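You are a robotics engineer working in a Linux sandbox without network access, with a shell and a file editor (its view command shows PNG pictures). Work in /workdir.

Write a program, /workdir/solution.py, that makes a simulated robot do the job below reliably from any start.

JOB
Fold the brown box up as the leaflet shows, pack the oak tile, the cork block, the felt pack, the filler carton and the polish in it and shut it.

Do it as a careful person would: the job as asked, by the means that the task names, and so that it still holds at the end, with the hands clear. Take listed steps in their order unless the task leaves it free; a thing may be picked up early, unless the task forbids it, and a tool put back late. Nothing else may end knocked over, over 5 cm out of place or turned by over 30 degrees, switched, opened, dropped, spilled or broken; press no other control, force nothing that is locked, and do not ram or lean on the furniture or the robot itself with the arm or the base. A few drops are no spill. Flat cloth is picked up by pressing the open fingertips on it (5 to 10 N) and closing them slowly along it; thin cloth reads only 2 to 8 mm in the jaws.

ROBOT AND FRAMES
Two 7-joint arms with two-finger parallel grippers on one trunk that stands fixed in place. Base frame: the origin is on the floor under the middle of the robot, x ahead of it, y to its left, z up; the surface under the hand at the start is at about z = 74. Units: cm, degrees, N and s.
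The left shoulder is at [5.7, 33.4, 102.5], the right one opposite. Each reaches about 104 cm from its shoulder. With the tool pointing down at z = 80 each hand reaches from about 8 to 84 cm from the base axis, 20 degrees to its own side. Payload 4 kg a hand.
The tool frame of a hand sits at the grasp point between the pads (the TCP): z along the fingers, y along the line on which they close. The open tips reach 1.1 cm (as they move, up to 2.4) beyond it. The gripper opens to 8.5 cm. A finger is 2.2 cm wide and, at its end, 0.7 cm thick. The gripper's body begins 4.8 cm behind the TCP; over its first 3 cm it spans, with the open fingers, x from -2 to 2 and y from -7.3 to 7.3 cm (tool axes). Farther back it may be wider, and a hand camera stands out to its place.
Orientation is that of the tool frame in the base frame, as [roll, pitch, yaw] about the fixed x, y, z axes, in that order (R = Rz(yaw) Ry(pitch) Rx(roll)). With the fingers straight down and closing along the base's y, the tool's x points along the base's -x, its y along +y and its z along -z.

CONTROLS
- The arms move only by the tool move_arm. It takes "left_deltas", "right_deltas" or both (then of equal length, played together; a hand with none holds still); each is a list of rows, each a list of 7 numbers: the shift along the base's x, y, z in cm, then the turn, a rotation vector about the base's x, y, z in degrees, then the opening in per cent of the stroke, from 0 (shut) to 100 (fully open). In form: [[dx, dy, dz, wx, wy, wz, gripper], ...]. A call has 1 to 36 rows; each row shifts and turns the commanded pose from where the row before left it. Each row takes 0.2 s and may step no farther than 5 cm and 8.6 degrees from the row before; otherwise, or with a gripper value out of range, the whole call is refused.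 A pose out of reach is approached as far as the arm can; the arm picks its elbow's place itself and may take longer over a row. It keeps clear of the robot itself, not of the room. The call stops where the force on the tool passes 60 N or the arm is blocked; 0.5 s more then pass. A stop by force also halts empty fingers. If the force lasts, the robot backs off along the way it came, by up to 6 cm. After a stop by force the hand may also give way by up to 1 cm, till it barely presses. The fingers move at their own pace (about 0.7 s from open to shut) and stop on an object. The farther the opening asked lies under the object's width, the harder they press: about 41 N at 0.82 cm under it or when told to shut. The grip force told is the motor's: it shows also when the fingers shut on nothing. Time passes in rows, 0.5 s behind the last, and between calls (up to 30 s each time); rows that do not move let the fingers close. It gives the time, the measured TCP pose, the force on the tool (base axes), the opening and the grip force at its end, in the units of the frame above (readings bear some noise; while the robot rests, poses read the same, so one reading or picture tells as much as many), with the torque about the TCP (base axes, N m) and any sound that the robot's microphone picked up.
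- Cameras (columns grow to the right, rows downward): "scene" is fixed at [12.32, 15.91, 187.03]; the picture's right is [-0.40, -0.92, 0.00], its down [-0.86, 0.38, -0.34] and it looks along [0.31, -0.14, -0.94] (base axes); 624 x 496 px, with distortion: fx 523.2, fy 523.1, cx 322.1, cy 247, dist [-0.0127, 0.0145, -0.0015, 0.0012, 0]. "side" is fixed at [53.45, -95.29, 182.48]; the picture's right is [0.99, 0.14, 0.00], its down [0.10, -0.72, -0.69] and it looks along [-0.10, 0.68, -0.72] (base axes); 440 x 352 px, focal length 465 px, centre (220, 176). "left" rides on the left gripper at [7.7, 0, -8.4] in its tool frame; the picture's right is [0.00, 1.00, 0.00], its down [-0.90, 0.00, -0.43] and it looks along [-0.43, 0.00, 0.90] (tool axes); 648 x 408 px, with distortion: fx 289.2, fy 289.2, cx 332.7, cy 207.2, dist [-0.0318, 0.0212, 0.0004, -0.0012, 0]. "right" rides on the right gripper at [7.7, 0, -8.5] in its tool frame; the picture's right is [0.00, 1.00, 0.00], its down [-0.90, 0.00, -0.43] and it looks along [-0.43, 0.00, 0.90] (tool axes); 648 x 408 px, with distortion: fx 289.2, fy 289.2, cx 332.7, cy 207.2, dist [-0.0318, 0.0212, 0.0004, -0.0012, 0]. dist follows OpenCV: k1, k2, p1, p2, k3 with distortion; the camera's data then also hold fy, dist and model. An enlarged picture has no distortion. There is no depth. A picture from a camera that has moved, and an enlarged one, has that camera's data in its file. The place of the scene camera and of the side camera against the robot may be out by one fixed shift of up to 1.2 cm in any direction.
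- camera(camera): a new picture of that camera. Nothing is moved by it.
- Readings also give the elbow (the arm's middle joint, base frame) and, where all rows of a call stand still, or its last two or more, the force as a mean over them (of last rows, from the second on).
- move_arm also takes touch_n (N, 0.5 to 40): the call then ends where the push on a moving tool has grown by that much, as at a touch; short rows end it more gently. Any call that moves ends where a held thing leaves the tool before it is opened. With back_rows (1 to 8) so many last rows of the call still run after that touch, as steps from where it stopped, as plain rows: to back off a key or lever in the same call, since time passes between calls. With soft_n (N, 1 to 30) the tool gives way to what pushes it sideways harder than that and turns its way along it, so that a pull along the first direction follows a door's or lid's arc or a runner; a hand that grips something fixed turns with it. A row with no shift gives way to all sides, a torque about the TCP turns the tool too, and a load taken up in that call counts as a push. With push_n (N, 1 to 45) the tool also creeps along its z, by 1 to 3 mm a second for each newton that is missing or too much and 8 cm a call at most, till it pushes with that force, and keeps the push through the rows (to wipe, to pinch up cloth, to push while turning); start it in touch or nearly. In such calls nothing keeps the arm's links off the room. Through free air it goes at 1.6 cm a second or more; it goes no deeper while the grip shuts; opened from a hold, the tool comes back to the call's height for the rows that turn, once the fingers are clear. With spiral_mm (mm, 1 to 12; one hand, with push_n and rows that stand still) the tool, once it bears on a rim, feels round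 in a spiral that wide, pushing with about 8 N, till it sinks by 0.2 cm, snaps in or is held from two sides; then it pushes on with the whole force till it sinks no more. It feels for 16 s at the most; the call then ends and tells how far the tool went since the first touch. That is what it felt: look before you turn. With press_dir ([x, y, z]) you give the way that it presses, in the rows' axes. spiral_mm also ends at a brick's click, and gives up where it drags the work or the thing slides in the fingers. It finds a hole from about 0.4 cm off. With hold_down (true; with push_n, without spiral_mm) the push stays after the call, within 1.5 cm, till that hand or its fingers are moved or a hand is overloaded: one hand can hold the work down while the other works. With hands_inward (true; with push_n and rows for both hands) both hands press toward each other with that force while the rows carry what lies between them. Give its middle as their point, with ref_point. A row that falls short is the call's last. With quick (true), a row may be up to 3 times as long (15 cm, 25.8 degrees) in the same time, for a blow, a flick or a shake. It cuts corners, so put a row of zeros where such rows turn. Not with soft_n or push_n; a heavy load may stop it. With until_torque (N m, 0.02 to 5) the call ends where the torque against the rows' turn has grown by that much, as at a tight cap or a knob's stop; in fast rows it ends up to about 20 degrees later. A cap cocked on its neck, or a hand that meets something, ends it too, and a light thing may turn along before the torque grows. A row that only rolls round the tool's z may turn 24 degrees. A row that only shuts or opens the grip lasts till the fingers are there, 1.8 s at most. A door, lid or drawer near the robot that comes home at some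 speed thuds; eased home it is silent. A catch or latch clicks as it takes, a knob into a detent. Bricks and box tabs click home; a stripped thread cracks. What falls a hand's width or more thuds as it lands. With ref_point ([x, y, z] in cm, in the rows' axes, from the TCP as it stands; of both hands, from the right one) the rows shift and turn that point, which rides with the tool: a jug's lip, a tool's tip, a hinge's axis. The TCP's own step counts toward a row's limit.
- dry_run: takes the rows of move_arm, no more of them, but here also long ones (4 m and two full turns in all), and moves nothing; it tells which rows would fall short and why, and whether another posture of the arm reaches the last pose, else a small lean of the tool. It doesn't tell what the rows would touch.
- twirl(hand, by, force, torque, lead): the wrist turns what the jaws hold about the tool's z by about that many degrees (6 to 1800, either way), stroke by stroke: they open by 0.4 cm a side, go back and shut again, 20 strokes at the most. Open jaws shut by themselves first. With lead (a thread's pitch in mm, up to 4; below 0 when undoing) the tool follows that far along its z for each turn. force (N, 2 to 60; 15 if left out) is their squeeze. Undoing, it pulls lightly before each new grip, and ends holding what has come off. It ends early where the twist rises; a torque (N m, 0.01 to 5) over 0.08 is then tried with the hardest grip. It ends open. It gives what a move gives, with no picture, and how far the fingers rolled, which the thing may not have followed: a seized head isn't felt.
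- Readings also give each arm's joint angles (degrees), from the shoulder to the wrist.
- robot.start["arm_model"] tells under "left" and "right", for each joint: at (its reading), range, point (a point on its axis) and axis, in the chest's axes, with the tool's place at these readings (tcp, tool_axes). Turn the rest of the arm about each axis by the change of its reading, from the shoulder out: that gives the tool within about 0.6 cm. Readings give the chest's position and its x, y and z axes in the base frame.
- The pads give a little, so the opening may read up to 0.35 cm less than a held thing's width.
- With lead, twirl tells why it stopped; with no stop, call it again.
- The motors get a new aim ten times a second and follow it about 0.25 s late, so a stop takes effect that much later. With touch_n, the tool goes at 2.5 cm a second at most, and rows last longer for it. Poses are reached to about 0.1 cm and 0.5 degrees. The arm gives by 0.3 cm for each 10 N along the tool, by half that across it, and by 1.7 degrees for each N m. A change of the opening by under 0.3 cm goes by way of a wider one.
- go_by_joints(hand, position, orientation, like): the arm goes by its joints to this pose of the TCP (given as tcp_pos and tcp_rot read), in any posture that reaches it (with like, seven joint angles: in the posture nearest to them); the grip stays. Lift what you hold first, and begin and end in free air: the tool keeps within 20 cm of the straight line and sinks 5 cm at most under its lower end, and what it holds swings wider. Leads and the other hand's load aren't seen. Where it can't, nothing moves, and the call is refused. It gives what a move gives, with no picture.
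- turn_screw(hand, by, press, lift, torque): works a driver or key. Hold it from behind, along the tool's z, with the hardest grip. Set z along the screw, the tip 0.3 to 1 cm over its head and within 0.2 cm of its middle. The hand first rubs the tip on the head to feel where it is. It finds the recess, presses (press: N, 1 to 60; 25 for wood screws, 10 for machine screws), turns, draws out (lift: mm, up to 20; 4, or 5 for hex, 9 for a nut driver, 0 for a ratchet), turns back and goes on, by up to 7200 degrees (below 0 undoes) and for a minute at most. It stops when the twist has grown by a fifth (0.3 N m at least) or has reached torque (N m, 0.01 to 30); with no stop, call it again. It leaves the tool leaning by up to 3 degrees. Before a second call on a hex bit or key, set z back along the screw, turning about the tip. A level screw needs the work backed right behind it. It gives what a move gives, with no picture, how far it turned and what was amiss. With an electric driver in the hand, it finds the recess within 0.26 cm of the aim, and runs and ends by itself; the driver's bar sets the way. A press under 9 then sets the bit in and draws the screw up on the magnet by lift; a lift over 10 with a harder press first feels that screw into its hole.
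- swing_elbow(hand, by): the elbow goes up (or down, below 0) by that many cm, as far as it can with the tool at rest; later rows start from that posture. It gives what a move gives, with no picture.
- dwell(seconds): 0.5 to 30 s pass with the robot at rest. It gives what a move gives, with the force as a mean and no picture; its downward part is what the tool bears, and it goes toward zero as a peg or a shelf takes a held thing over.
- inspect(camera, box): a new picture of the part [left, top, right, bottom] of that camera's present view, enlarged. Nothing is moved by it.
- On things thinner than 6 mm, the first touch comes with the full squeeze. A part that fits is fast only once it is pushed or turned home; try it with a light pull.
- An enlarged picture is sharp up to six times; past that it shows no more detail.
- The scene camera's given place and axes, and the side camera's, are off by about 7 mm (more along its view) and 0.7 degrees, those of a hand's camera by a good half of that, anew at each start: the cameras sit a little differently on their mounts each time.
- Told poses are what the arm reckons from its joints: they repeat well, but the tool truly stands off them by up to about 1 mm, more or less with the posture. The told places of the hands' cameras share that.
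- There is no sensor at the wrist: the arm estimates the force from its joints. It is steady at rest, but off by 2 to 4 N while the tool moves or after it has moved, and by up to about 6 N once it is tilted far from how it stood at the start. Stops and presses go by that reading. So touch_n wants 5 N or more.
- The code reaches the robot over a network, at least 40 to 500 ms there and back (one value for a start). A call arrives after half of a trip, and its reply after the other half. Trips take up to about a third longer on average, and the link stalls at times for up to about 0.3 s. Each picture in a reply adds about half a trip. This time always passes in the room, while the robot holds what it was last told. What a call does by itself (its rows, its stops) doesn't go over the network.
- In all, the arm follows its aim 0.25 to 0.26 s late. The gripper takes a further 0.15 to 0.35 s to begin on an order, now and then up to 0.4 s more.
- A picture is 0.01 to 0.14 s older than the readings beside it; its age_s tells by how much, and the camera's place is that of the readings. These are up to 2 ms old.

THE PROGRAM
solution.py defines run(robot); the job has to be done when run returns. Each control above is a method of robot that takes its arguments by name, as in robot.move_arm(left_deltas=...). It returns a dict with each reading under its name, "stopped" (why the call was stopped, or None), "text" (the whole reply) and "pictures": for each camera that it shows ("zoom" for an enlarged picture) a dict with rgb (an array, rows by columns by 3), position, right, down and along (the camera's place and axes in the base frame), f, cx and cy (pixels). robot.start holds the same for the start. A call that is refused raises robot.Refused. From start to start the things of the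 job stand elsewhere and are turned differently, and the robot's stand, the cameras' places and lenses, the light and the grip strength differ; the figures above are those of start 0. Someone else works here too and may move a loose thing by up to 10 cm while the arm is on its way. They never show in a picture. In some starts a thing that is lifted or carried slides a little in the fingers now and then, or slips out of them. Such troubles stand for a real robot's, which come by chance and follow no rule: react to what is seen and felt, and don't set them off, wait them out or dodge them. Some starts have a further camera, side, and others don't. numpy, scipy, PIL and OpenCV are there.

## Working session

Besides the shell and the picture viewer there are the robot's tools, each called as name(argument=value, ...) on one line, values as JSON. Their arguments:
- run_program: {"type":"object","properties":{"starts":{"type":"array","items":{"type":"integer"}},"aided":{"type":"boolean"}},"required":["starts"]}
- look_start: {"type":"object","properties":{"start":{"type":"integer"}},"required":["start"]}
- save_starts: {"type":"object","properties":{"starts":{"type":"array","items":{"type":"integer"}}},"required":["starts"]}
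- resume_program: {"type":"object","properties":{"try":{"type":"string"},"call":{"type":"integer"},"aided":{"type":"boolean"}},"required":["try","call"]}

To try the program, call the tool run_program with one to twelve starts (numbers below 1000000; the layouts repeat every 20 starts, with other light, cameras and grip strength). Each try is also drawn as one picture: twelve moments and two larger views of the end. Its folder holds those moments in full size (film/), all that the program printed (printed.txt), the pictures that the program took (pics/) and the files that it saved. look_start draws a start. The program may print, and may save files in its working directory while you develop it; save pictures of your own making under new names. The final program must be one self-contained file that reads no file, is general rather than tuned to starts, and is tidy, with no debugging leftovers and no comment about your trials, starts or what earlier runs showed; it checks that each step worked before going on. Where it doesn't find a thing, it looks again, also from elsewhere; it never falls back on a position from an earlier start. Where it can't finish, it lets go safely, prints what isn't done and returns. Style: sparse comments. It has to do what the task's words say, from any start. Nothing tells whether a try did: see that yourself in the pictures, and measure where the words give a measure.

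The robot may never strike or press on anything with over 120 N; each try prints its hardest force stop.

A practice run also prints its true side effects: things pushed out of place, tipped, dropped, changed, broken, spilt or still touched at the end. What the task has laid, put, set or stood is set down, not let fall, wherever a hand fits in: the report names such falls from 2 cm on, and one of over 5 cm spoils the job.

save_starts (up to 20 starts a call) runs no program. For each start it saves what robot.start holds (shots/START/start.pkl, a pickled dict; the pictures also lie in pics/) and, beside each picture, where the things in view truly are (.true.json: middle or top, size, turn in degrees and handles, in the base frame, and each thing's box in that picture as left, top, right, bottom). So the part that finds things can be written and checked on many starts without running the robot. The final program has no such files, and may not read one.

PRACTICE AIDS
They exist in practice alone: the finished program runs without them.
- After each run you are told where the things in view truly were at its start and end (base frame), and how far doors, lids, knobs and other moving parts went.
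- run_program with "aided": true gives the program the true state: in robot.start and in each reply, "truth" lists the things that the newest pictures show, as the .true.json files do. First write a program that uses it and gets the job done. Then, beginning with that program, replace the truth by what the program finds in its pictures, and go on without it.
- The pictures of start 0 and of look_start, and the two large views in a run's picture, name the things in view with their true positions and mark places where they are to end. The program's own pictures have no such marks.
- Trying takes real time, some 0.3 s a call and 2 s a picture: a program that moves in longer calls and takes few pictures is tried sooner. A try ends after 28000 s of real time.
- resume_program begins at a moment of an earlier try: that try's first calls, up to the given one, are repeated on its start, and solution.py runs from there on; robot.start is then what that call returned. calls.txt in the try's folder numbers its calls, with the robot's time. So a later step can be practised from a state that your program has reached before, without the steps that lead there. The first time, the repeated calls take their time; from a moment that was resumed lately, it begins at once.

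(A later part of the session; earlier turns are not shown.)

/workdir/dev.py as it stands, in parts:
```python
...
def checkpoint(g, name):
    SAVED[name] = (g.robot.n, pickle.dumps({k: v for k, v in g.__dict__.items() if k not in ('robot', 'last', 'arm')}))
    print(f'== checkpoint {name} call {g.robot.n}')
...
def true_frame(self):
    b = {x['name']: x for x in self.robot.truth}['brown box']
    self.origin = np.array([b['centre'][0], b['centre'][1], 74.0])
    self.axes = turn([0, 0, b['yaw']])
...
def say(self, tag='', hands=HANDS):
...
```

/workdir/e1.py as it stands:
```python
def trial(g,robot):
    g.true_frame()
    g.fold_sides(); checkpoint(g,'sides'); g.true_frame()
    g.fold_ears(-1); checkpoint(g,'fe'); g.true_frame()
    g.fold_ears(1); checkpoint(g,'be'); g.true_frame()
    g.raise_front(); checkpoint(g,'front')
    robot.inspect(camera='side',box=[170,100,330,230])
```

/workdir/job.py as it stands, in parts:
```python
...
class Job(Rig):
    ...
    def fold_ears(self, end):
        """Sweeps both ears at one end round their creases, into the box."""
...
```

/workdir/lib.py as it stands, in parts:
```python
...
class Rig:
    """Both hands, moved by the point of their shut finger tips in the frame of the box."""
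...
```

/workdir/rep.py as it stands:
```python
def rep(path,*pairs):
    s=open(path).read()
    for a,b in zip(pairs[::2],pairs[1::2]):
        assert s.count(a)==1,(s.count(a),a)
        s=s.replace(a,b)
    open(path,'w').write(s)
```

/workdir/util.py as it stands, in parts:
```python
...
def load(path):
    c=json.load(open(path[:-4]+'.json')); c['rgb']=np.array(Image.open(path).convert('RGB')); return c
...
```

```bash
cd /workdir && cat job.py && echo ------- && cat dev.py && echo ------- && cat e1.py && echo ------ && cat mk.py && echo ----- && cat fake.py
```

```text
CARD = 0.3
SIDE_U, WALL_V, EAR_V, WALL = 10.15, 10.66, 10.32, 4.9
INNER_EDGE = 20.9
LID_V, FLAP_V, WING_U = 15.55, 35.85, 9.7
WING, FLAP = 4.1, 3.95
CRUISE = 9.0


def leading_point(A, way):
    """The lowest point of the pads' edge that leads when they go that way."""
    corners = PAD @ A.T
    a, b = corners[np.argsort(corners @ way)[2:]]
    share = np.clip(0.5 + (a[2] - b[2]) / 0.3, 0, 1)
    return a + share * (b - a)


def sole(A):
    return (PAD @ A.T)[:, 2].min()


class Job(Rig):
    def __init__(self, robot):
        super().__init__(robot)
        self.holding = None
        self.leaflet = None

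    def strain(self, hand, points, A):
        """How ill an attitude suits these tip places (0 is well), and the arm's spheres at each."""
        cost, shapes = 0.0, []
        for p in points:
            stretch, bend, roll, shape = self.sketch(hand, p, A)
            cost = max(cost, 30 * max(0, stretch - REACH) + max(0, stretch - 66) + 3 * max(0, abs(roll) - 148)
                       + 5 * max(0, bend - 108) + 3 * max(0, 22 - bend) + 25 * max(0, 2.0 - self.leaflet_gap(shape)))
            shapes.append(shape)
        return cost, np.vstack(shapes)

    def leaflet_gap(self, shape):
        if self.leaflet is None:
            return np.inf
        return gap(shape, self.leaflet)

    def roll_to(self, hand, tip, A):
        """The turn about the tool's z from the present attitude to A, the way that the wrist can go."""
        now = self.att(hand)
        upright = turn(rotvec_between(now[:, 2], A[:, 2])) @ now
        roll = bearing(A[:, 0] @ upright)
        wanted = self.sketch(hand, tip, A)[2] - self.joints(hand)[6] * OUTWARD[hand]
        return roll + 360 * round((wanted - roll) / 360)

    def rank(self, hand, options):
        ranked = []
        for cost, points, A, tag in options:
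            strain, shape = self.strain(hand, points, A)
            ranked.append((cost + strain + 0.03 * abs(self.roll_to(hand, points[0], A)), points, A, tag, shape))
        return sorted(ranked, key=lambda r: r[0])

    def plan_pair(self, works, hold_spots):
        """Picks a working hand's way from works, and where and how the other hand holds the card down meanwhile."""
        best = (np.inf,)
        for hand, options in works.items():
            holder = OTHER[hand]
            holds = {}
            for cost, points, A, tag, shape in self.rank(hand, options)[:12]:
                if cost > best[0]:
                    break
                if tag not in holds:
                    leans = [np.array([a, OUTWARD[holder] * b]) for a in (-24, -16, -8, 0, 8) for b in (0, 8, 16, 24, 30)]
                    holds[tag] = self.rank(holder, [(extra + 0.015 * lean @ lean, [np.array(spot, float)], attitude(cam, lean), None)
                                                    for extra, spot in hold_spots(holder, tag)
                                                    for cam in (0, 90, 180, 270) for lean in leans])
                for more, spots, B, _, other in holds[tag]:
                    if cost + more > best[0]:
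                        break
                    total = cost + more + 15 * max(0, 3.0 - gap(shape, other))
                    if total < best[0]:
                        best = (total, hand, A, tag, spots[0], B)
        self.note('plan', best)
        return best[1:]

    def rise(self, hands=HANDS, height=CRUISE):
        ways = {h: [self.tip(h), np.append(self.tip(h)[:2], height)] for h in hands if self.aimed(h)[2] < height - 0.5}
        if ways:
            self.move(ways, step=4.0)
        for h in hands:
            if np.linalg.norm(self.tip(h) - self.aimed(h)) > 0.5:
                self.aim[h] = self.measured(h)

    def travel(self, goals, height=CRUISE):
        """Takes hands over the work to their goals (tip, attitude, opening), apart from each other while they turn."""
        self.rise(list(goals), height)
        begin = {h: (self.aimed(h), self.att(h)) for h in HANDS}
        rolls = {h: self.roll_to(h, *goals[h][:2]) for h in goals}
        turns = int(np.ceil(max(map(abs, rolls.values())) / 46 - 0.3))
        for apart in (0, 6, 12, 20):
            ways = {}
            for h, (tip, A, grip) in goals.items():
                p, A0 = begin[h]
                via = p + OUTWARD[h] * apart * V
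                over = np.append(tip[:2], max(tip[2], height))
                A1 = A0 @ turn(rolls[h] * UP) if turns else A0
                ways[h] = [(via, A0, grip)] + [(via, A0 @ turn(rolls[h] * (k + 1) / turns * UP)) for k in range(turns)]
                ways[h] += [(via + s * (over - via), turn(s * rotvec(A @ A1.T)) @ A1) for s in (1 / 3, 2 / 3, 1)] + [(tip, A)]
            count = len(next(iter(ways.values())))
            least = min(gap(*[self.sketch(h, *(ways[h][i][:2] if h in ways else begin[h]))[3] for h in HANDS]) for i in range(1, count - 2))
            if least > 2.5:
                break
        arrived = self.move(ways, step=4.5)
        for h in goals:
            if not arrived or abs(self.arm[h].swivel(self.joints(h)) - SWIVEL) > 14:
                self.note('elbow', h, self.arm[h].swivel(self.joints(h)))
                self.set_elbow(h)
        return arrived

    def reach(self, goals, height=CRUISE):
        for _ in range(3):
            if self.travel(goals, height):
                return
        raise Trouble('a hand cannot get to its place')

    def press_point(self, hand, spot, push):
        return np.append(spot[:2], CARD - sole(self.att(hand))) + self.give(hand) @ push

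    def take_places(self, hand, start, A, spot, B, grip=0):
        self.reach({hand: (np.append(start[:2], CRUISE - 2), A, grip), OTHER[hand]: (np.append(spot[:2], CRUISE - 2), B, 0)})

    def lift_edge(self, hand, spot, hinge, out, width, angle, push, heave):
        """Presses the finger tips against a flat panel's edge and takes it up by friction."""
        A, holder = self.att(hand), OTHER[hand]
        lead = leading_point(A, -out)
        lead[2] = sole(A)
        edge = hinge + width * out - lead
        self.move({hand: [edge + 0.7 * out + 0.8 * UP], holder: [self.press_point(holder, spot, np.zeros(3)) + 0.8 * UP]})
        C = self.give(hand)
        self.move({hand: [edge + 0.7 * out - 0.15 * UP], holder: [self.press_point(holder, spot, -2 * UP),
                                                                  self.press_point(holder, spot, 0.45 * push * out - 40 * UP)]}, step=0.8)
        self.say('down')
        self.move({hand: [edge - 0.1 * UP - 0.2 * out, edge - 0.1 * out - C @ (push * out)]}, step=0.7, rest=1)
        self.say('in')
        arc = []
        for a in np.linspace(0, angle, 7):
            ray, normal = cos(a) * out + sin(a) * UP, cos(a) * UP - sin(a) * out
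            arc.append(hinge + (width - 0.1) * ray - lead + C @ (heave * min(1, a / 6) * normal - push * ray))
        self.move({hand: arc[1:]}, step=1.5, rest=1)
        self.say('lift')

    def carry_point(self, hand, C, hinge, out, width, angle, below, push=0.0, heave=0.0):
        """The tip's place while a panel at that angle lies on the side of the fingers, below cm over their end."""
        A = self.att(hand)
        ray, normal = cos(angle) * out + sin(angle) * UP, cos(angle) * UP - sin(angle) * out
        shank = -A[:, 2]
        shank = unit((shank @ out) * out + shank[2] * UP)
        rim = hinge + CARD / 2 * (UP - normal) + width * ray
        return rim - below * (shank if shank @ normal > 0 else ray) - leading_point(A, -out) + C @ (heave * normal - push * ray)

    def fold_panel(self, name, hinges, out, width, angle, seconds, hold_spots, hands=HANDS):
        """Lifts a flat panel and bends it past upright, so that it stays up when it has sprung back."""
        along = np.cross(UP, out)
        works = {h: [(extra + 0.6 * abs(inward) + 0.03 * inward ** 2 + 0.02 * side ** 2,
                      [hinge + (width + 1.8) * out, hinge + (width + 1.8) * out + 7 * UP, hinge + out + 3.5 * UP, hinge - 2 * out + UP],
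                      attitude(bearing(out) + flip, side * along - inward * out), i)
                     for i, (extra, hinge) in enumerate(hinges) for flip in (0, 180)
                     for inward in (0, 4, 8, 12, 16, 20) for side in (-22, -15, -8, 0, 8, 15, 22)] for h in hands}
        hand, A, i, spot, B = self.plan_pair(works, lambda holder, i: hold_spots(holder, hinges[i][1]))
        hinge = hinges[i][1]
        self.take_places(hand, hinge + (width + 1.8) * out, A, spot, B)
        self.lift_edge(hand, spot, hinge, out, width, 48, 15, 5)
        C = self.give(hand)

        def at(a, *forces):
            return self.carry_point(hand, C, hinge, out, width, a, 1.1, *forces)
        low = np.append((at(16) + 0.5 * out)[:2], 0.2 - sole(A))
        way = [self.tip(hand), at(45) + 0.9 * out + UP, low + 1.5 * UP + 0.3 * out, low]
        way += [at(a, np.interp(a, [45, 90], [6, 0]), np.interp(a, [20, 35], [1, 5])) for a in np.linspace(21, angle, 9)]
        self.move({hand: way}, step=1.8, rest=int(seconds / 0.2))
        self.say('fold', [hand])
        self.move({hand: [at(a) for a in np.linspace(angle, 0.45 * angle, 5)[1:]]})
        self.say('rel', [])

    def fold_ears(self, end):
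        """Sweeps both ears at one end round their creases, into the box."""
        hand = 'left' if end > 0 else 'right'
        holder = OTHER[hand]
        points = [np.array([side * u, end * v, 3.0]) for side in (1, -1) for u, v in ((13.0, 14.0), (8.5, 6.5))]
        leans = [np.array([a, end * b]) for a in (-28, -22, -16, -8, 0) for b in (0, 8, 16)]
        works = {hand: [(0.02 * lean @ lean, points, attitude(cam, lean), 0) for cam in (0, 90, 180, 270) for lean in leans]}
        _, A, _, spot, B = self.plan_pair(works, lambda *_: [(0, [0, -end * 7.0, 0])])
        for side in (1, -1):
            way = []
            for a in np.linspace(-8, 162, 11):
                ray, normal = cos(a) * end * V - sin(a) * side * U, -sin(a) * end * V - cos(a) * side * U
                hinge = np.array([side * (SIDE_U + 0.3), end * EAR_V, 2.0])
                stout = max((PAD @ A.T @ normal).max(), 1.4 * abs(A[:, 1] @ normal)) + abs(A[:, 2] @ normal)
                way.append(hinge + 4.3 * ray - (stout + CARD / 2) * normal + A[:, 2])
            way[0] = np.array([side * 15.5, end * 13.8, way[0][2]])
            if side > 0:
                self.take_places(hand, way[0], A, spot, B)
                self.move({hand: [way[0]], holder: [self.press_point(holder, spot, np.zeros(3)) + 0.8 * UP]})
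                self.move({holder: [self.press_point(holder, spot, -2 * UP), self.press_point(holder, spot, -32 * UP)]}, step=0.8)
            else:
                self.move({hand: [np.append(way[0][:2], 8.0), way[0]]})
            self.move({hand: way}, rest=14)
            self.say('ear', [hand])
            self.move({hand: way[-3:2:-2] + [np.append(way[4][:2], 8.0)]})
            self.say('rel', [])

    def fold_sides(self):
        for side in (-1, 1):
            hinges = [(0.3 * abs(v), np.array([side * SIDE_U, v, 0.0])) for v in (-7, 0, 7)]
            self.fold_panel('side', hinges, side * U, WALL, 139, 7,
                            lambda holder, hinge: [(0, [-side * 5.0, np.clip(hinge[1] + 2 * OUTWARD[holder], -8, 8), 0])])

    def raise_front(self):
        hinge = np.array([0, -WALL_V, 0.0])
        width = INNER_EDGE - WALL_V
        points = [np.array([0, v, z]) for v, z in ((-23, 0), (-12, 9), (-8, 5))]
        works = {'right': [(0.02 * side ** 2, points, attitude(cam, [side, 0]), 0) for cam in (90, 270) for side in (-15, -8, 0)]}
        hand, A, _, spot, B = self.plan_pair(works, lambda *_: [(0, [0, 7.0, 0])])
        self.take_places(hand, points[0], A, spot, B)
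        self.lift_edge(hand, spot, hinge, -V, width, 35, 8, 2.5)
        C = self.give(hand)

        def at(a, *forces):
            return self.carry_point(hand, C, hinge, -V, width, a, 1.1, *forces)
        self.move({hand: [self.tip(hand), at(33) - V + UP, at(12) - V]})
        self.say('rel')
        self.checkpoint('lifted')
        for a0, a in ((12, 50), (50, 70), (70, 88)):
            self.move({hand: [at(b, np.interp(b, [45, 90], [3, 0]), 2.5) for b in np.linspace(a0, a, 4)]}, step=1.8)
            self.say('up', [hand])
            self.robot.camera(camera='right')
        self.move({hand: [at(70), at(50), at(35)]})
        self.say('rel')
-------

# ---- development harness ----
import pickle, base64, traceback, time
class Spy:
    def __init__(self, robot):
        self.robot, self.start, self.Refused = robot, robot.start, robot.Refused
        self.n = CALL0; self.truth = robot.start.get('truth', []); self.log = []; self.shots = []
    def __getattr__(self, name):
        f = getattr(self.robot, name)
        def call(**kw):
            self.n += 1
            try: r = f(**kw)
            except self.Refused as e:
                print('REFUSED', self.n, name, str(e)[:200]); raise
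            if 'truth' in r: self.truth = r['truth']
            for k, v in r.items():
                if 'out of reach' in k: print('SHORT', self.n, k[:5], v)
                if 'sound' in k or 'hear' in k or 'micro' in k: print('SOUND', self.n, k, v)
            if r.get('stopped'): print('STOP', self.n, r['stopped'][:110])
            return r
        return call
SAVED = {}
def checkpoint(g, name):
    SAVED[name] = (g.robot.n, pickle.dumps({k: v for k, v in g.__dict__.items() if k not in ('robot', 'last', 'arm')}))
    print(f'== checkpoint {name} call {g.robot.n}')
def restore(g):
    if STATE: g.__dict__.update(pickle.loads(base64.b64decode(STATE)))
def true_frame(self):
    b = {x['name']: x for x in self.robot.truth}['brown box']
    self.origin = np.array([b['centre'][0], b['centre'][1], 74.0])
    self.axes = turn([0, 0, b['yaw']])
def fmt(x):
    if isinstance(x, np.ndarray) and x.shape == (3, 3):
        w = rotvec_between(UP, -x[:, 2]); return f"A({bearing((turn(-w) @ x)[:, 0]):.0f};{w[1]:.0f},{-w[0]:.0f})"
    if isinstance(x, np.ndarray): return str(np.round(x, 2).tolist()).replace(' ', '')
    if isinstance(x, (tuple, list)): return '(' + ' '.join(map(fmt, x)) + ')'
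    if isinstance(x, dict): return '{' + ' '.join(f'{k}:{fmt(v)}' for k, v in x.items()) + '}'
    if isinstance(x, float): return f'{x:.2f}'
    return str(x)
def say(self, tag='', hands=HANDS):
    self.robot.log.append(dict(tag=tag, n=self.robot.n, aim=dict(self.aim), o=self.origin, B=self.axes, **{k: v for k, v in self.last.items() if k not in ('pictures', 'text')}))
    s = f"{tag} #{self.robot.n} t={self.last['time_s']:.0f} "
    for h in hands:
        s += f"{h[0]}:{fmt(self.tip(h))} e{fmt((self.tip(h) - self.aimed(h)).round(1))} F{np.round(self.force(h)).astype(int).tolist()} "
    for x in self.robot.truth:
        if x['name'] == 'brown box':
            s += f"box{fmt(self.to_box(x['centre']).round(1)[:2])},{x['yaw'] - bearing(self.axes[:, 0]):.1f}" + (f" TILT{x['tilt']}" if x['tilt'] else '')
        if 'now' in x and abs(x['now']) > 1.5:
            s += ' ' + ''.join(w[0] for w in x['name'].split()[2:]) + f"={x['now']:.0f}"
    print(s.replace(', ', ','))
Rig.say = say; Rig.true_frame = true_frame
Rig.note = lambda self, *a: print(' '.join(map(fmt, a)))
Rig.checkpoint = checkpoint
def run(robot):
    spy = Spy(robot)
    g = Job(spy); restore(g)
    try:
        trial(g, spy)
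    finally:
        pickle.dump(SAVED, open('saved.pkl', 'wb')); pickle.dump(spy.log, open('log.pkl', 'wb'))
-------
def trial(g,robot):
    g.true_frame()
    g.fold_sides(); checkpoint(g,'sides'); g.true_frame()
    g.fold_ears(-1); checkpoint(g,'fe'); g.true_frame()
    g.fold_ears(1); checkpoint(g,'be'); g.true_frame()
    g.raise_front(); checkpoint(g,'front')
    robot.inspect(camera='side',box=[170,100,330,230])
------
# usage: mk.py trial.py [run-prefix checkpoint]
import sys,glob,pickle,base64
state,n='',0
if len(sys.argv)>2:
    run=sorted(glob.glob(f'runs/{sys.argv[2]}*'))[-1]
    n,s=pickle.load(open(glob.glob(run+'/**/saved.pkl',recursive=True)[0],'rb'))[sys.argv[3]]
    state=base64.b64encode(s).decode(); print('resume',run,n)
open('solution.py','w').write(open('lib.py').read()+open('vis.py').read()+open('job.py').read()+f'\nSTATE={state!r}\nCALL0={n}\n'+open('dev.py').read()+open(sys.argv[1]).read())
compile(open('solution.py').read(),'solution.py','exec')
-----
# kinematic stand-in for the robot: min-norm IK, no contacts
import pickle,numpy as np,sys
from util import truth
class Fake:
    class Refused(Exception): pass
    def __init__(s,S,start):
        s.S=S; s.start=pickle.load(open(f'shots/{start}/start.pkl','rb')); s.start['truth']=list(truth(start).values())
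        st=s.start; s.t=0
        s.arm={h:S.Arm(st['arm_model'][h],np.array(st['chest position']),st['chest axes']) for h in S.HANDS}
        s.q={h:s.arm[h].at.copy() for h in S.HANDS}
        s.cmd={h:list(s.arm[h].forward(s.q[h])[:2]) for h in S.HANDS}; s.w={h:8.5 for h in S.HANDS}
    def reply(s,extra={}):
        S=s.S; r=dict(stopped=None,text='',time_s=s.t,truth=[x for x in s.start['truth']],pictures={},**extra)
        for h in S.HANDS:
            p,R,_,_=s.arm[h].forward(s.q[h])
            r.update({h+'_tcp_pos':p,h+'_tcp_rot':S.Rot.from_matrix(R).as_euler('xyz',degrees=True),h+'_wrist_force':[0,0,0],h+'_joint angles':s.q[h].copy(),h+'_width':s.w[h]})
        return r
    def track(s,h):
        a=s.arm[h]; q=s.q[h]; p,R=s.cmd[h]
        for _ in range(30):
            t,T,pts,ax=a.forward(q); err=np.r_[p-t,20*np.radians(s.S.rotvec(R@T.T))]
            if np.linalg.norm(err)<0.01: break
            J=np.vstack([np.cross(ax,t-pts).T,20*ax.T])
            q=np.clip(q+np.degrees(J.T@np.linalg.solve(J@J.T+1*np.eye(6),err)),a.lo,a.hi)
        s.q[h]=q; return np.linalg.norm(err)
    def move_arm(s,**kw):
        hs=[h for h in s.S.HANDS if h+'_deltas' in kw]; extra={}
        for i in range(len(kw[hs[0]+'_deltas'])):
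            s.t+=0.2
            for h in hs:
                r=kw[h+'_deltas'][i]; s.cmd[h]=[s.cmd[h][0]+r[:3],s.S.turn(r[3:6])@s.cmd[h][1]]; s.w[h]=r[6]*0.085
                e=s.track(h)
                if e>0.3: extra[h+' out of reach']=f'row {i} {e:.1f} {np.round(s.q[h])}'
            sh=[]
            for h in s.S.HANDS:
                p,R,_,_=s.arm[h].forward(s.q[h]); sh.append(s.arm[h].sketch(p+2.4*R[:,2],R,s.arm[h].swivel(s.q[h]))[3])
            if s.S.gap(*sh)<1: print('   CLOSE',round(s.S.gap(*sh),1))
        if extra:
            for h in hs: s.cmd[h]=list(s.arm[h].forward(s.q[h])[:2])
        s.t+=0.65
        return s.reply(extra)
    def go_by_joints(s,hand,position,orientation,like):
        s.t+=1+np.abs(s.q[hand]-like).max()/18
        s.q[hand]=np.array(like); s.cmd[hand]=[np.array(position),s.S.Rot.from_euler('xyz',orientation,degrees=True).as_matrix()]; s.track(hand)
        return s.reply()
    def dwell(s,seconds): s.t+=seconds; return s.reply()
    def camera(s,camera): return {'pictures':{camera:s.start['pictures'][camera]}}
    def inspect(s,camera,box): return {'pictures':{'zoom':s.start['pictures'][camera]}}
if __name__=='__main__':
    import solution as S,time
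    for st in sys.argv[1:]:
        t=time.time(); f=Fake(S,int(st)); g=S.Job(S.Spy(f)); 
        if len(sys.argv)>2: S.Rig.say=lambda *a,**k:None
        print('START',st); S.trial(g,g.robot); print('cpu',round(time.time()-t,1),'sim',round(f.t))
```

```bash
cd /workdir && cat util.py rep.py mont.py last.py; ls . my runs runs/014_start6 shots/0 shots/0/pics
```

```text
import json,glob,numpy as np,cv2,pickle
from PIL import Image
def load(path):
    c=json.load(open(path[:-4]+'.json')); c['rgb']=np.array(Image.open(path).convert('RGB')); return c
def project(c,P):
    P=np.asarray(P,float)-np.array(c['position'])
    z=P@np.array(c['along']); x=P@np.array(c['right'])/z; y=P@np.array(c['down'])/z
    if c.get('dist') is not None:
        k1,k2,p1,p2,k3=c['dist']; r2=x*x+y*y; s=1+k1*r2+k2*r2*r2+k3*r2**3
        x,y=x*s+2*p1*x*y+p2*(r2+2*x*x), y*s+p1*(r2+2*y*y)+2*p2*x*y
    return np.stack([c['f']*x+c['cx'],c.get('fy',c['f'])*y+c['cy']],-1)
def rect(c,o,yaw,ur,vr,res,z=74.3):
    a=np.radians(yaw); ex=np.array([np.cos(a),np.sin(a),0]); ey=np.array([-np.sin(a),np.cos(a),0])
    U,V=np.meshgrid(np.arange(ur[1],ur[0],-res),np.arange(vr[1],vr[0],-res),indexing='ij')
    P=np.array([o[0],o[1],z])+U[...,None]*ex+V[...,None]*ey
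    m=project(c,P).astype(np.float32)
    return cv2.remap(c['rgb'],m[...,0],m[...,1],cv2.INTER_LINEAR)
def truth(s):
    t={}
    for f in glob.glob(f'shots/{s}/pics/*.true.json'):
        for th in json.load(open(f))['things']: t[th['name']]=th
    return t
def rep(path,*pairs):
    s=open(path).read()
    for a,b in zip(pairs[::2],pairs[1::2]):
        assert s.count(a)==1,(s.count(a),a)
        s=s.replace(a,b)
    open(path,'w').write(s)
import sys
from PIL import Image, ImageDraw
def mont(files,out,cols,scale=1.0):
    ims=[Image.open(f).convert('RGB') for f in files]
    w=max(i.width for i in ims);h=max(i.height for i in ims)
    rows=(len(ims)+cols-1)//cols
    im=Image.new('RGB',(w*cols,h*rows))
    d=ImageDraw.Draw(im)
    for k,i in enumerate(ims):
        im.paste(i,(w*(k%cols),h*(k//cols)))
        d.text((w*(k%cols)+3,h*(k//cols)+3),'/'.join(files[k].split('/')[-3:]).replace('pics/',''),fill=(255,255,0),font_size=14)
    if scale!=1: im=im.resize((int(im.width*scale),int(im.height*scale)),Image.LANCZOS)
    im.save(out)
if __name__=='__main__':
    mont(sys.argv[4:],sys.argv[1],int(sys.argv[2]),float(sys.argv[3]))
# usage: last.py cols scale [slice a:b:c] [run prefix]  -> my/m.png from the latest run's pictures
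import sys,glob,os
from mont import mont
if os.path.exists('my/m.png'): os.remove('my/m.png')
run=sorted(glob.glob('runs/'+(sys.argv[4] if len(sys.argv)>4 else '')+'*'))[-1]
fs=[f for f in sorted(glob.glob(run+'/pics/*.png')) if not os.path.basename(f).startswith('000')]
print(run,len(fs))
if len(sys.argv)>3:
    a=sys.argv[3]
    fs=fs[slice(*[int(x) if x else None for x in a.split(':')])] if ':' in a else [fs[int(x)] for x in a.split(',')]
mont(fs,'my/m.png',int(sys.argv[1]),float(sys.argv[2]))
.:
dev.py
e1.py
fake.py
fitk.py
job.py
last.py
lib.py
mk.py
mont.py
my
pics
rep.py
runs
shots
solution.py
start0
util.py
vis.py

my:
m.png
m2.png
rect_all.png
scenes0.png
scenes1.png
scenes2.png
scenes3.png

runs:
002_start0
003_start6
004_start6
005_start6
006_start6
007_start6
008_start6
009_start6
010_start6
011_start6
012_start6
013_start6
014_start6

runs/014_start6:
calls.txt
film
film.png
log.pkl
pics
printed.txt
saved.pkl
solution.py

shots/0:
pics
start.pkl

shots/0/pics:
000_left.json
000_left.png
000_left.true.json
000_right.json
000_right.png
000_right.true.json
000_scene.json
000_scene.png
000_scene.true.json
000_side.json
000_side.png
000_side.true.json
```

View /workdir/runs/014_start6/film.png

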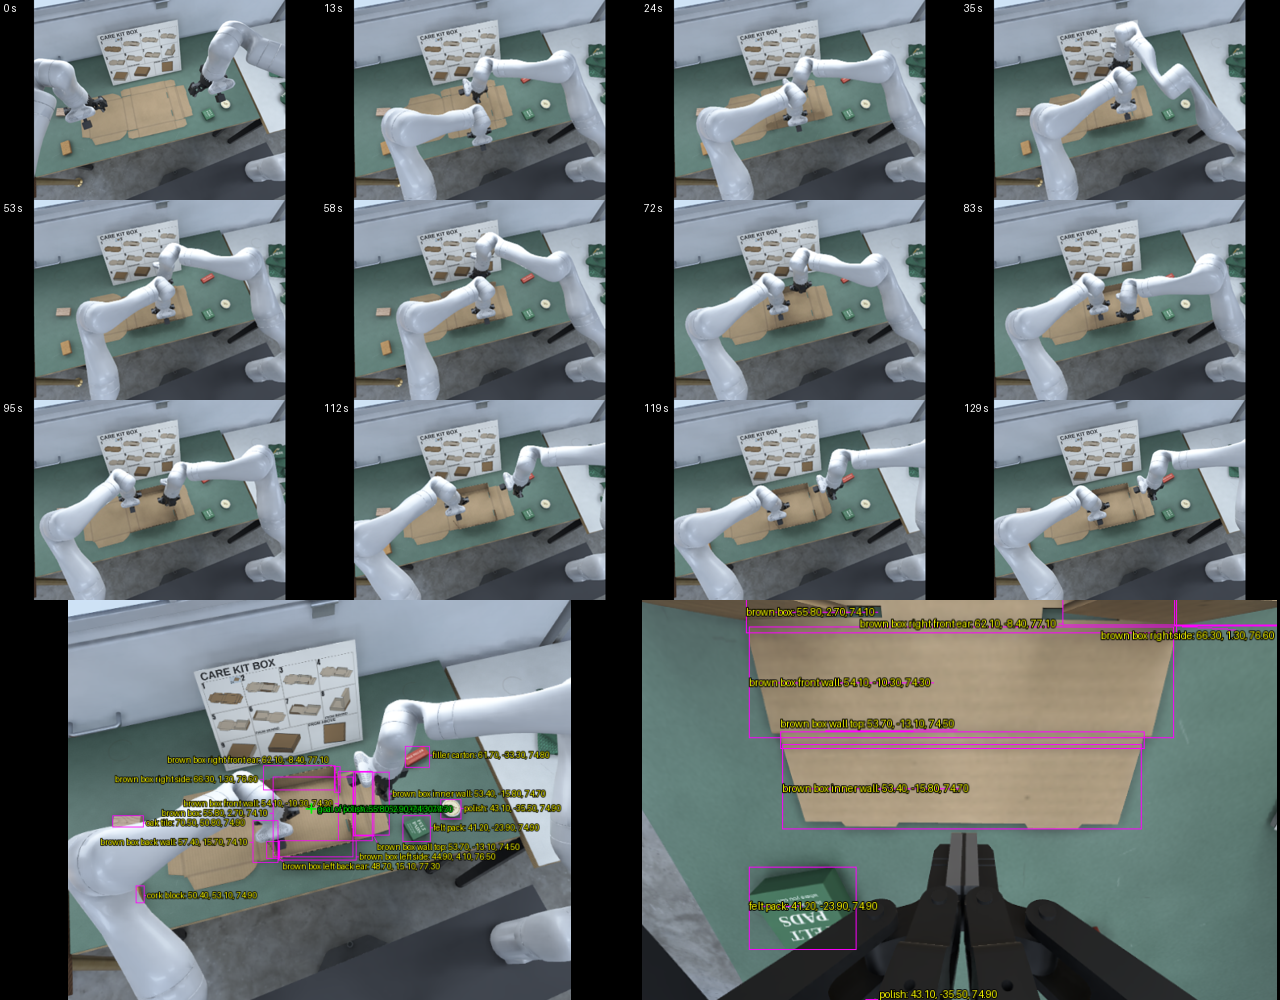

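```bash
cd /workdir && cat runs/014_start6/printed.txt; cat runs/014_start6/calls.txt | cut -c1-150
```

```text
plan (4.08 left A(-180;-0,-0) 1 [5.0,-2.0,0.0] A(90;-0,-8))
elbow right -18.37
down #4 t=13 l:[-16.89,-0.09,0.04] e[-0.0,-0.1,0.2] F[0,1,5] r:[4.94,-2.13,0.36] e[1.4,0.5,3.3] F[5,-2,41] box[0.0,0.0],0.0
in #5 t=14 l:[-16.13,-0.02,0.05] e[-1.2,-0.1,-0.2] F[-17,0,4] r:[4.94,-2.13,0.36] e[1.4,0.5,3.3] F[5,-2,41] box[0.0,0.0],0.0
lift #6 t=16 l:[-14.71,0.01,3.51] e[-1.2,-0.1,0.1] F[-17,2,10] r:[4.96,-2.12,0.36] e[1.4,0.5,3.3] F[6,-3,40] box[0.1,0.1],0.0 ls=45
fold #8 t=27 l:[-8.44,-0.06,2.86] e[-0.1,-0.1,0.3] F[-5,1,7] box[0.1,0.1],0.0 ls=138 lfe=-6 lbe=-6
rel #9 t=29 box[0.1,0.1],0.0 ls=81
plan (10.27 right A(0;-0,-8) 0 [-5.0,-5.0,0.0] A(180;-0,-0))
elbow right -21.76
down #14 t=41 l:[-5.09,-4.91,0.28] e[0.2,-0.6,2.5] F[-9,3,45] r:[16.96,-6.2,0.33] e[0.1,0.1,0.4] F[-4,0,5] box[0.0,0.0],0.0 ls=81
in #15 t=43 l:[-5.1,-4.91,0.28] e[0.2,-0.6,2.5] F[-9,3,46] r:[16.07,-6.36,0.14] e[1.1,-0.5,0.5] F[15,3,1] box[0.0,0.0],0.0 ls=81
lift #16 t=45 l:[-5.09,-4.91,0.28] e[0.2,-0.6,2.5] F[-8,4,46] r:[14.52,-6.35,3.68] e[1.3,-0.3,1.1] F[16,0,8] box[0.0,0.0],0.0 ls=81 rs=48
fold #18 t=56 r:[8.55,-6.33,2.88] e[0.4,-0.1,0.5] F[9,0,3] box[0.0,0.0],0.0 ls=81 rfe=-3 rs=136
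rel #19 t=58 box[0.0,0.0],0.0 ls=81 rs=80
== checkpoint sides call 19
plan (0.00 right A(0;-0,-0) 0 [0.0,7.0,0.0] A(180;-0,-0))
ear #24 t=72 r:[7.85,-6.74,0.96] e[0.1,-0.1,-0.0] F[-3,1,1] box[0.0,0.0],0.0 rfe=164 rs=76 ls=81
rel #25 t=74 box[0.0,0.0],0.0 rfe=93 ls=81 rs=74
ear #27 t=83 r:[-7.63,-6.74,0.97] e[0.1,-0.1,-0.0] F[0,0,-1] box[0.0,0.0],0.0 lfe=161 ls=79 rs=74
rel #28 t=85 box[0.0,0.0],0.0 lfe=91 ls=78 rs=74
== checkpoint fe call 28
plan (5.42 left A(180;-8,-0) 0 [0.0,-7.0,0.0] A(0;-0,-8))
STOP 33 stopped in row 11 (right hand): the force on the tool passed its limit at 60 N (the readings are from after th
ear #33 t=95 l:[6.35,10.3,1.27] e[0.0,0.0,0.0] F[1,-1,2] box[-0.6,-0.9],2.0 rbe=108 rfe=93 lfe=90 rs=82 ls=78
rel #34 t=96 box[-0.6,-0.9],2.0 rbe=65 rfe=93 lfe=90 rs=79 ls=78
ear #36 t=105 l:[-7.32,6.96,1.0] e[0.2,0.2,-0.0] F[2,2,2] box[-0.1,-0.9],0.0 lbe=150 rfe=93 lfe=90 ls=76 rs=79
rel #37 t=107 box[-0.1,-0.9],0.0 lbe=65 rfe=93 lfe=90 rs=79 ls=71
== checkpoint be call 37
plan (7.50 right A(90;-0,-0) 0 [0.0,7.0,0.0] A(180;-8,8))
down #41 t=116 l:[0.15,7.23,0.45] e[1.1,0.2,2.6] F[2,5,41] r:[0.02,-22.65,-0.01] e[0.0,0.0,0.1] F[0,1,4] box[0.0,0.0],0.0 lbe=65 rbe=65 ls=71 rs=79 rfe=93
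in #42 t=117 l:[0.14,7.23,0.45] e[1.1,0.2,2.6] F[2,5,41] r:[0.06,-22.09,0.0] e[0.1,-0.8,-0.1] F[0,-13,3] box[0.0,0.0],0.0 lbe=65 rbe=65 ls=71 rs=79 rfe=93
lift #43 t=119 l:[0.14,7.23,0.45] e[1.1,0.2,2.6] F[2,5,41] r:[0.05,-19.94,5.75] e[0.2,-0.5,-0.0] F[1,-8,2] box[0.0,0.0],0.0 iw=14 wt=15 lbe=65 rbe=65 fw=22 ls=71 rs=79 rfe=93
rel #44 t=122 l:[0.13,7.23,0.45] e[1.1,0.2,2.6] F[2,5,41] r:[0.03,-22.73,1.04] e[0.0,0.1,0.0] F[-2,0,1] box[0.0,0.0],0.0 lbe=65 rbe=65 fw=4 ls=71 rs=79 rfe=93
== checkpoint lifted call 44
up #45 t=124 r:[-0.03,-18.09,6.85] e[0.0,0.1,0.0] F[-1,1,0] box[0.0,0.0],0.0 lbe=65 rbe=65 fw=4 rfe=93 lfe=90 ls=71
up #47 t=125 r:[-0.02,-15.08,8.63] e[0.0,0.1,0.0] F[0,-1,-1] box[0.0,0.0],0.0 lbe=65 rbe=65 fw=4 rfe=93 lfe=90 ls=71 rs=79
up #49 t=127 r:[-0.03,-11.94,9.32] e[-0.0,0.1,0.0] F[-1,-1,0] box[0.0,0.0],0.0 lbe=65 rbe=65 fw=4 rfe=93 lfe=90 ls=71 rs=79
rel #51 t=129 l:[0.14,7.22,0.45] e[1.1,0.1,2.6] F[2,6,41] r:[0.04,-20.17,4.84] e[0.0,0.1,0.0] F[-1,-1,1] box[0.0,0.0],0.0 lbe=65 rbe=65 fw=4 ls=71 rfe=93 rs=79 lfe=90
== checkpoint front call 51
1 5.7 s move_arm
2 9.3 s go_by_joints
3 10.6 s move_arm
4 12.6 s move_arm
5 14.2 s move_arm
6 16.2 s move_arm
7 24.0 s move_arm
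8 27.3 s move_arm
9 29.4 s move_arm
10 31.2 s move_arm
11 34.7 s move_arm
12 38.2 s go_by_joints
13 39.4 s move_arm
14 41.3 s move_arm
15 42.9 s move_arm
16 45.0 s move_arm
17 52.8 s move_arm
18 56.1 s move_arm
19 58.2 s move_arm
20 60.5 s move_arm
21 62.2 s move_arm
22 64.0 s move_arm
23 65.6 s move_arm
24 72.2 s move_arm
25 74.0 s move_arm
26 77.0 s move_arm
27 82.8 s move_arm
28 84.6 s move_arm
29 86.9 s move_arm
30 89.2 s move_arm
31 90.2 s move_arm
32 91.9 s move_arm
33 94.7 s move_arm
34 96.5 s move_arm
35 99.4 s move_arm
36 105.2 s move_arm
37 107.0 s move_arm
38 108.5 s move_arm
39 112.2 s move_arm
40 114.2 s move_arm
41 116.0 s move_arm
42 117.4 s move_arm
43 119.4 s move_arm
44 121.6 s move_arm
45 123.7 s move_arm
46 123.8 s camera
47 125.3 s move_arm
48 125.4 s camera
49 126.9 s move_arm
50 127.0 s camera
51 128.7 s move_arm
52 128.8 s inspect
```

View /workdir/start0/pics/000_side.png

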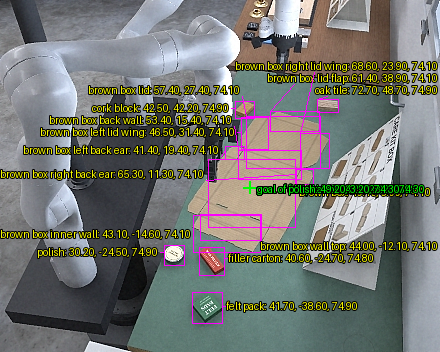

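```bash
cd /workdir && python3 -c "
import pickle,numpy as np
L=pickle.load(open('runs/014_start6/log.pkl','rb'))
for e in L:
    if e['n'] in (24,28,33,34,36,37):
        print(e['n'],e['tag'],e.get('stopped'))
        for h in ('left','right'): print('  ',h,e[h+'_tcp_pos'],np.round(e['aim'][h][0],2),e[h+'_wrist_force'],e[h+'_joint angles'],e[h+'_elbow'],e[h+'_width'])
print([k for k in L[0]])
"; ls runs/014_start6/film
```

```text
24 ear None
   left [56.83, 10.62, 76.69] [56.18 10.92 74.55] [0.3, 1.0, 35.8] [1.2, 59.0, -43.2, 82.4, 45.4, 55.8, 130.9] [41.92, 33.0, 124.51] 0.0
   right [62.97, -4.04, 77.36] [62.9  -3.97 77.4 ] [-2.4, 1.3, 0.6] [17.3, 62.5, -23.7, 58.2, 23.5, 63.5, -46.7] [41.69, -22.5, 122.11] 0.0
28 rel None
   left [56.84, 10.63, 76.69] [56.18 10.92 74.55] [1.0, 1.0, 36.6] [1.2, 59.0, -43.2, 82.3, 45.4, 55.8, 130.9] [41.9, 33.01, 124.5] 0.0
   right [47.09, -9.08, 84.38] [46.98 -9.05 84.4 ] [-0.6, 1.0, 0.6] [12.1, 39.3, -28.3, 96.5, 23.2, 50.1, -57.0] [31.9, -28.09, 135.2] 0.0
33 ear stopped in row 11 (right hand): the force on the tool passed its limit at 60 N (the readings are from after the stop); the commanded pose is now the measured one
   left [63.24, 13.11, 77.65] [63.24 13.11 77.65] [0.7, -1.1, 1.8] [-1.4, 59.1, -41.9, 78.7, 48.4, 52.4, 134.3] [41.88, 34.5, 124.5] 0.0
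   right [54.73, -4.73, 76.69] [54.37 -4.17 74.51] [-0.6, 0.9, 4.3] [11.3, 53.1, -27.3, 85.7, 23.4, 42.0, -51.8] [38.9, -27.1, 128.0] 0.0
34 rel None
   left [65.01, 16.54, 84.36] [64.88 16.34 84.38] [2.4, 0.4, -0.9] [-5.9, 54.8, -45.4, 74.3, 44.2, 60.2, 141.9] [39.91, 37.2, 127.09] 0.0
   right [54.73, -4.72, 76.69] [54.37 -4.17 74.51] [-0.2, 1.1, 3.4] [11.2, 53.0, -27.3, 85.8, 23.4, 41.9, -51.8] [38.9, -27.1, 128.0] 0.0
36 ear None
   left [49.26, 11.45, 77.38] [49.04 11.23 77.39] [2.0, 1.5, 1.9] [3.5, 47.7, -37.9, 105.7, 53.2, 38.1, 112.9] [36.79, 31.8, 131.09] 0.0
   right [54.75, -4.72, 76.69] [54.37 -4.17 74.51] [-1.3, 1.0, 4.8] [11.3, 53.0, -27.3, 85.8, 23.4, 41.9, -51.8] [38.9, -27.1, 128.0] 0.0
37 rel None
   left [50.28, 18.37, 84.38] [50.11 18.16 84.38] [1.2, 1.0, -0.5] [-11.5, 40.3, -46.6, 106.3, 45.5, 44.8, 127.5] [32.19, 39.11, 134.9] 0.0
   right [54.74, -4.72, 76.69] [54.37 -4.17 74.51] [-0.5, 1.5, 3.5] [11.2, 53.0, -27.3, 85.8, 23.4, 41.9, -51.8] [38.9, -27.1, 128.0] 0.0
['tag', 'n', 'aim', 'o', 'B', 'stopped', 'time_s', 'left_tcp_pos', 'left_tcp_rot', 'left_wrist_force', 'left_torque', 'left_width', 'left_gripper_force', 'left_joint angles', 'left_elbow', 'right_tcp_pos', 'right_tcp_rot', 'right_wrist_force', 'right_torque', 'right_width', 'right_gripper_force', 'right_joint angles', 'right_elbow', "left joints allow a turn about the tool's z of", "right joints allow a turn about the tool's z of", 'chest position', 'chest axes', 'truth']
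00_0s.png
01_13s.png
02_24s.png
03_35s.png
04_53s.png
05_58s.png
06_72s.png
07_83s.png
08_95s.png
09_112s.png
10_119s.png
11_129s.png
```

```bash
cd /workdir && python3 -c "
from PIL import Image
im=Image.open('runs/014_start6/film/08_95s.png'); print(im.size)
im.crop((im.width//8,im.height//8,im.width*7//8,im.height*3//4)).resize((1100,730),Image.LANCZOS).save('my/m.png')"
```

```text
(640, 400)
```

View /workdir/my/m.png

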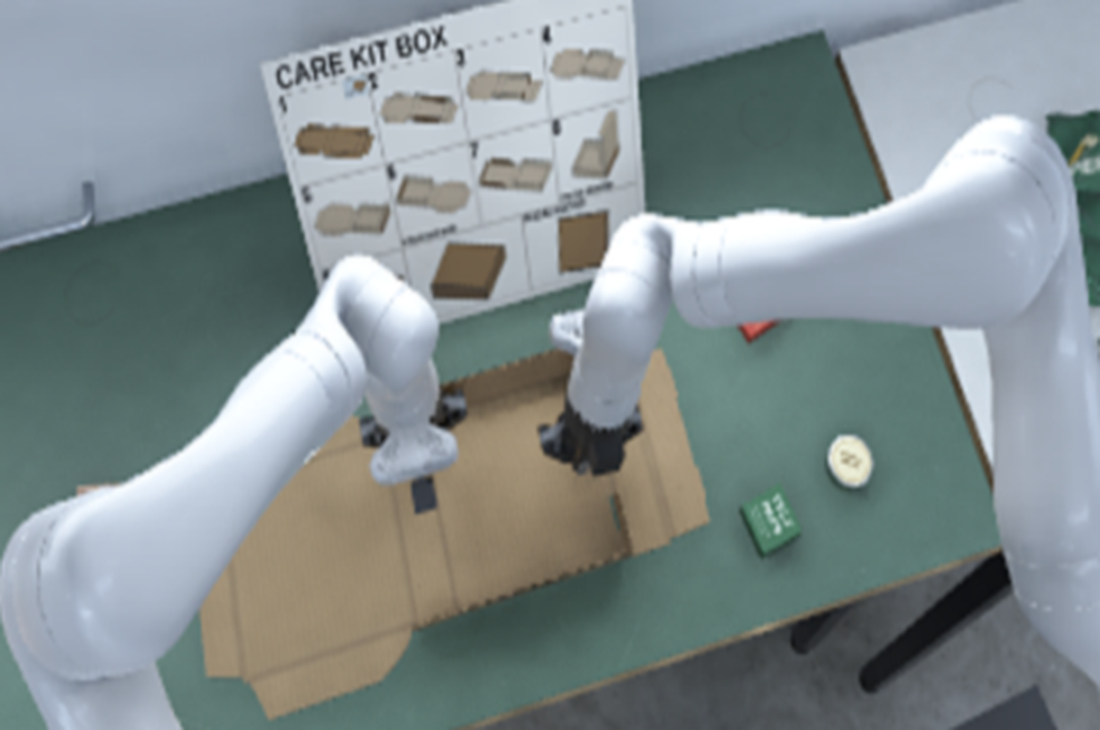

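```bash
cd /workdir && python3 - <<'E'
from rep import rep
rep('dev.py','Rig.checkpoint = checkpoint\n','''Rig.checkpoint = checkpoint
_move = Rig.move
SLOW = [0]
def slow_move(self, ways, step=3.0, rest=0, **o):
    n = max(map(len, ways.values()))
    if not SLOW[0] or n < SLOW[0] or len(ways) > 1: return _move(self, ways, step, rest, **o)
    for i in range(n):
        ok = _move(self, {h: [w[i]] for h, w in ways.items()}, step, rest if i == n - 1 else 0, **o)
        self.say(f' s{i}')
        if not ok: return False
    return True
Rig.move = slow_move
''')
open('e2.py','w').write('''def trial(g,robot):
    g.true_frame(); SLOW[0]=4
    g.fold_ears(1); checkpoint(g,'be')
''')
E
python3 mk.py e2.py 014 fe
```

```text
resume runs/014_start6 28
```

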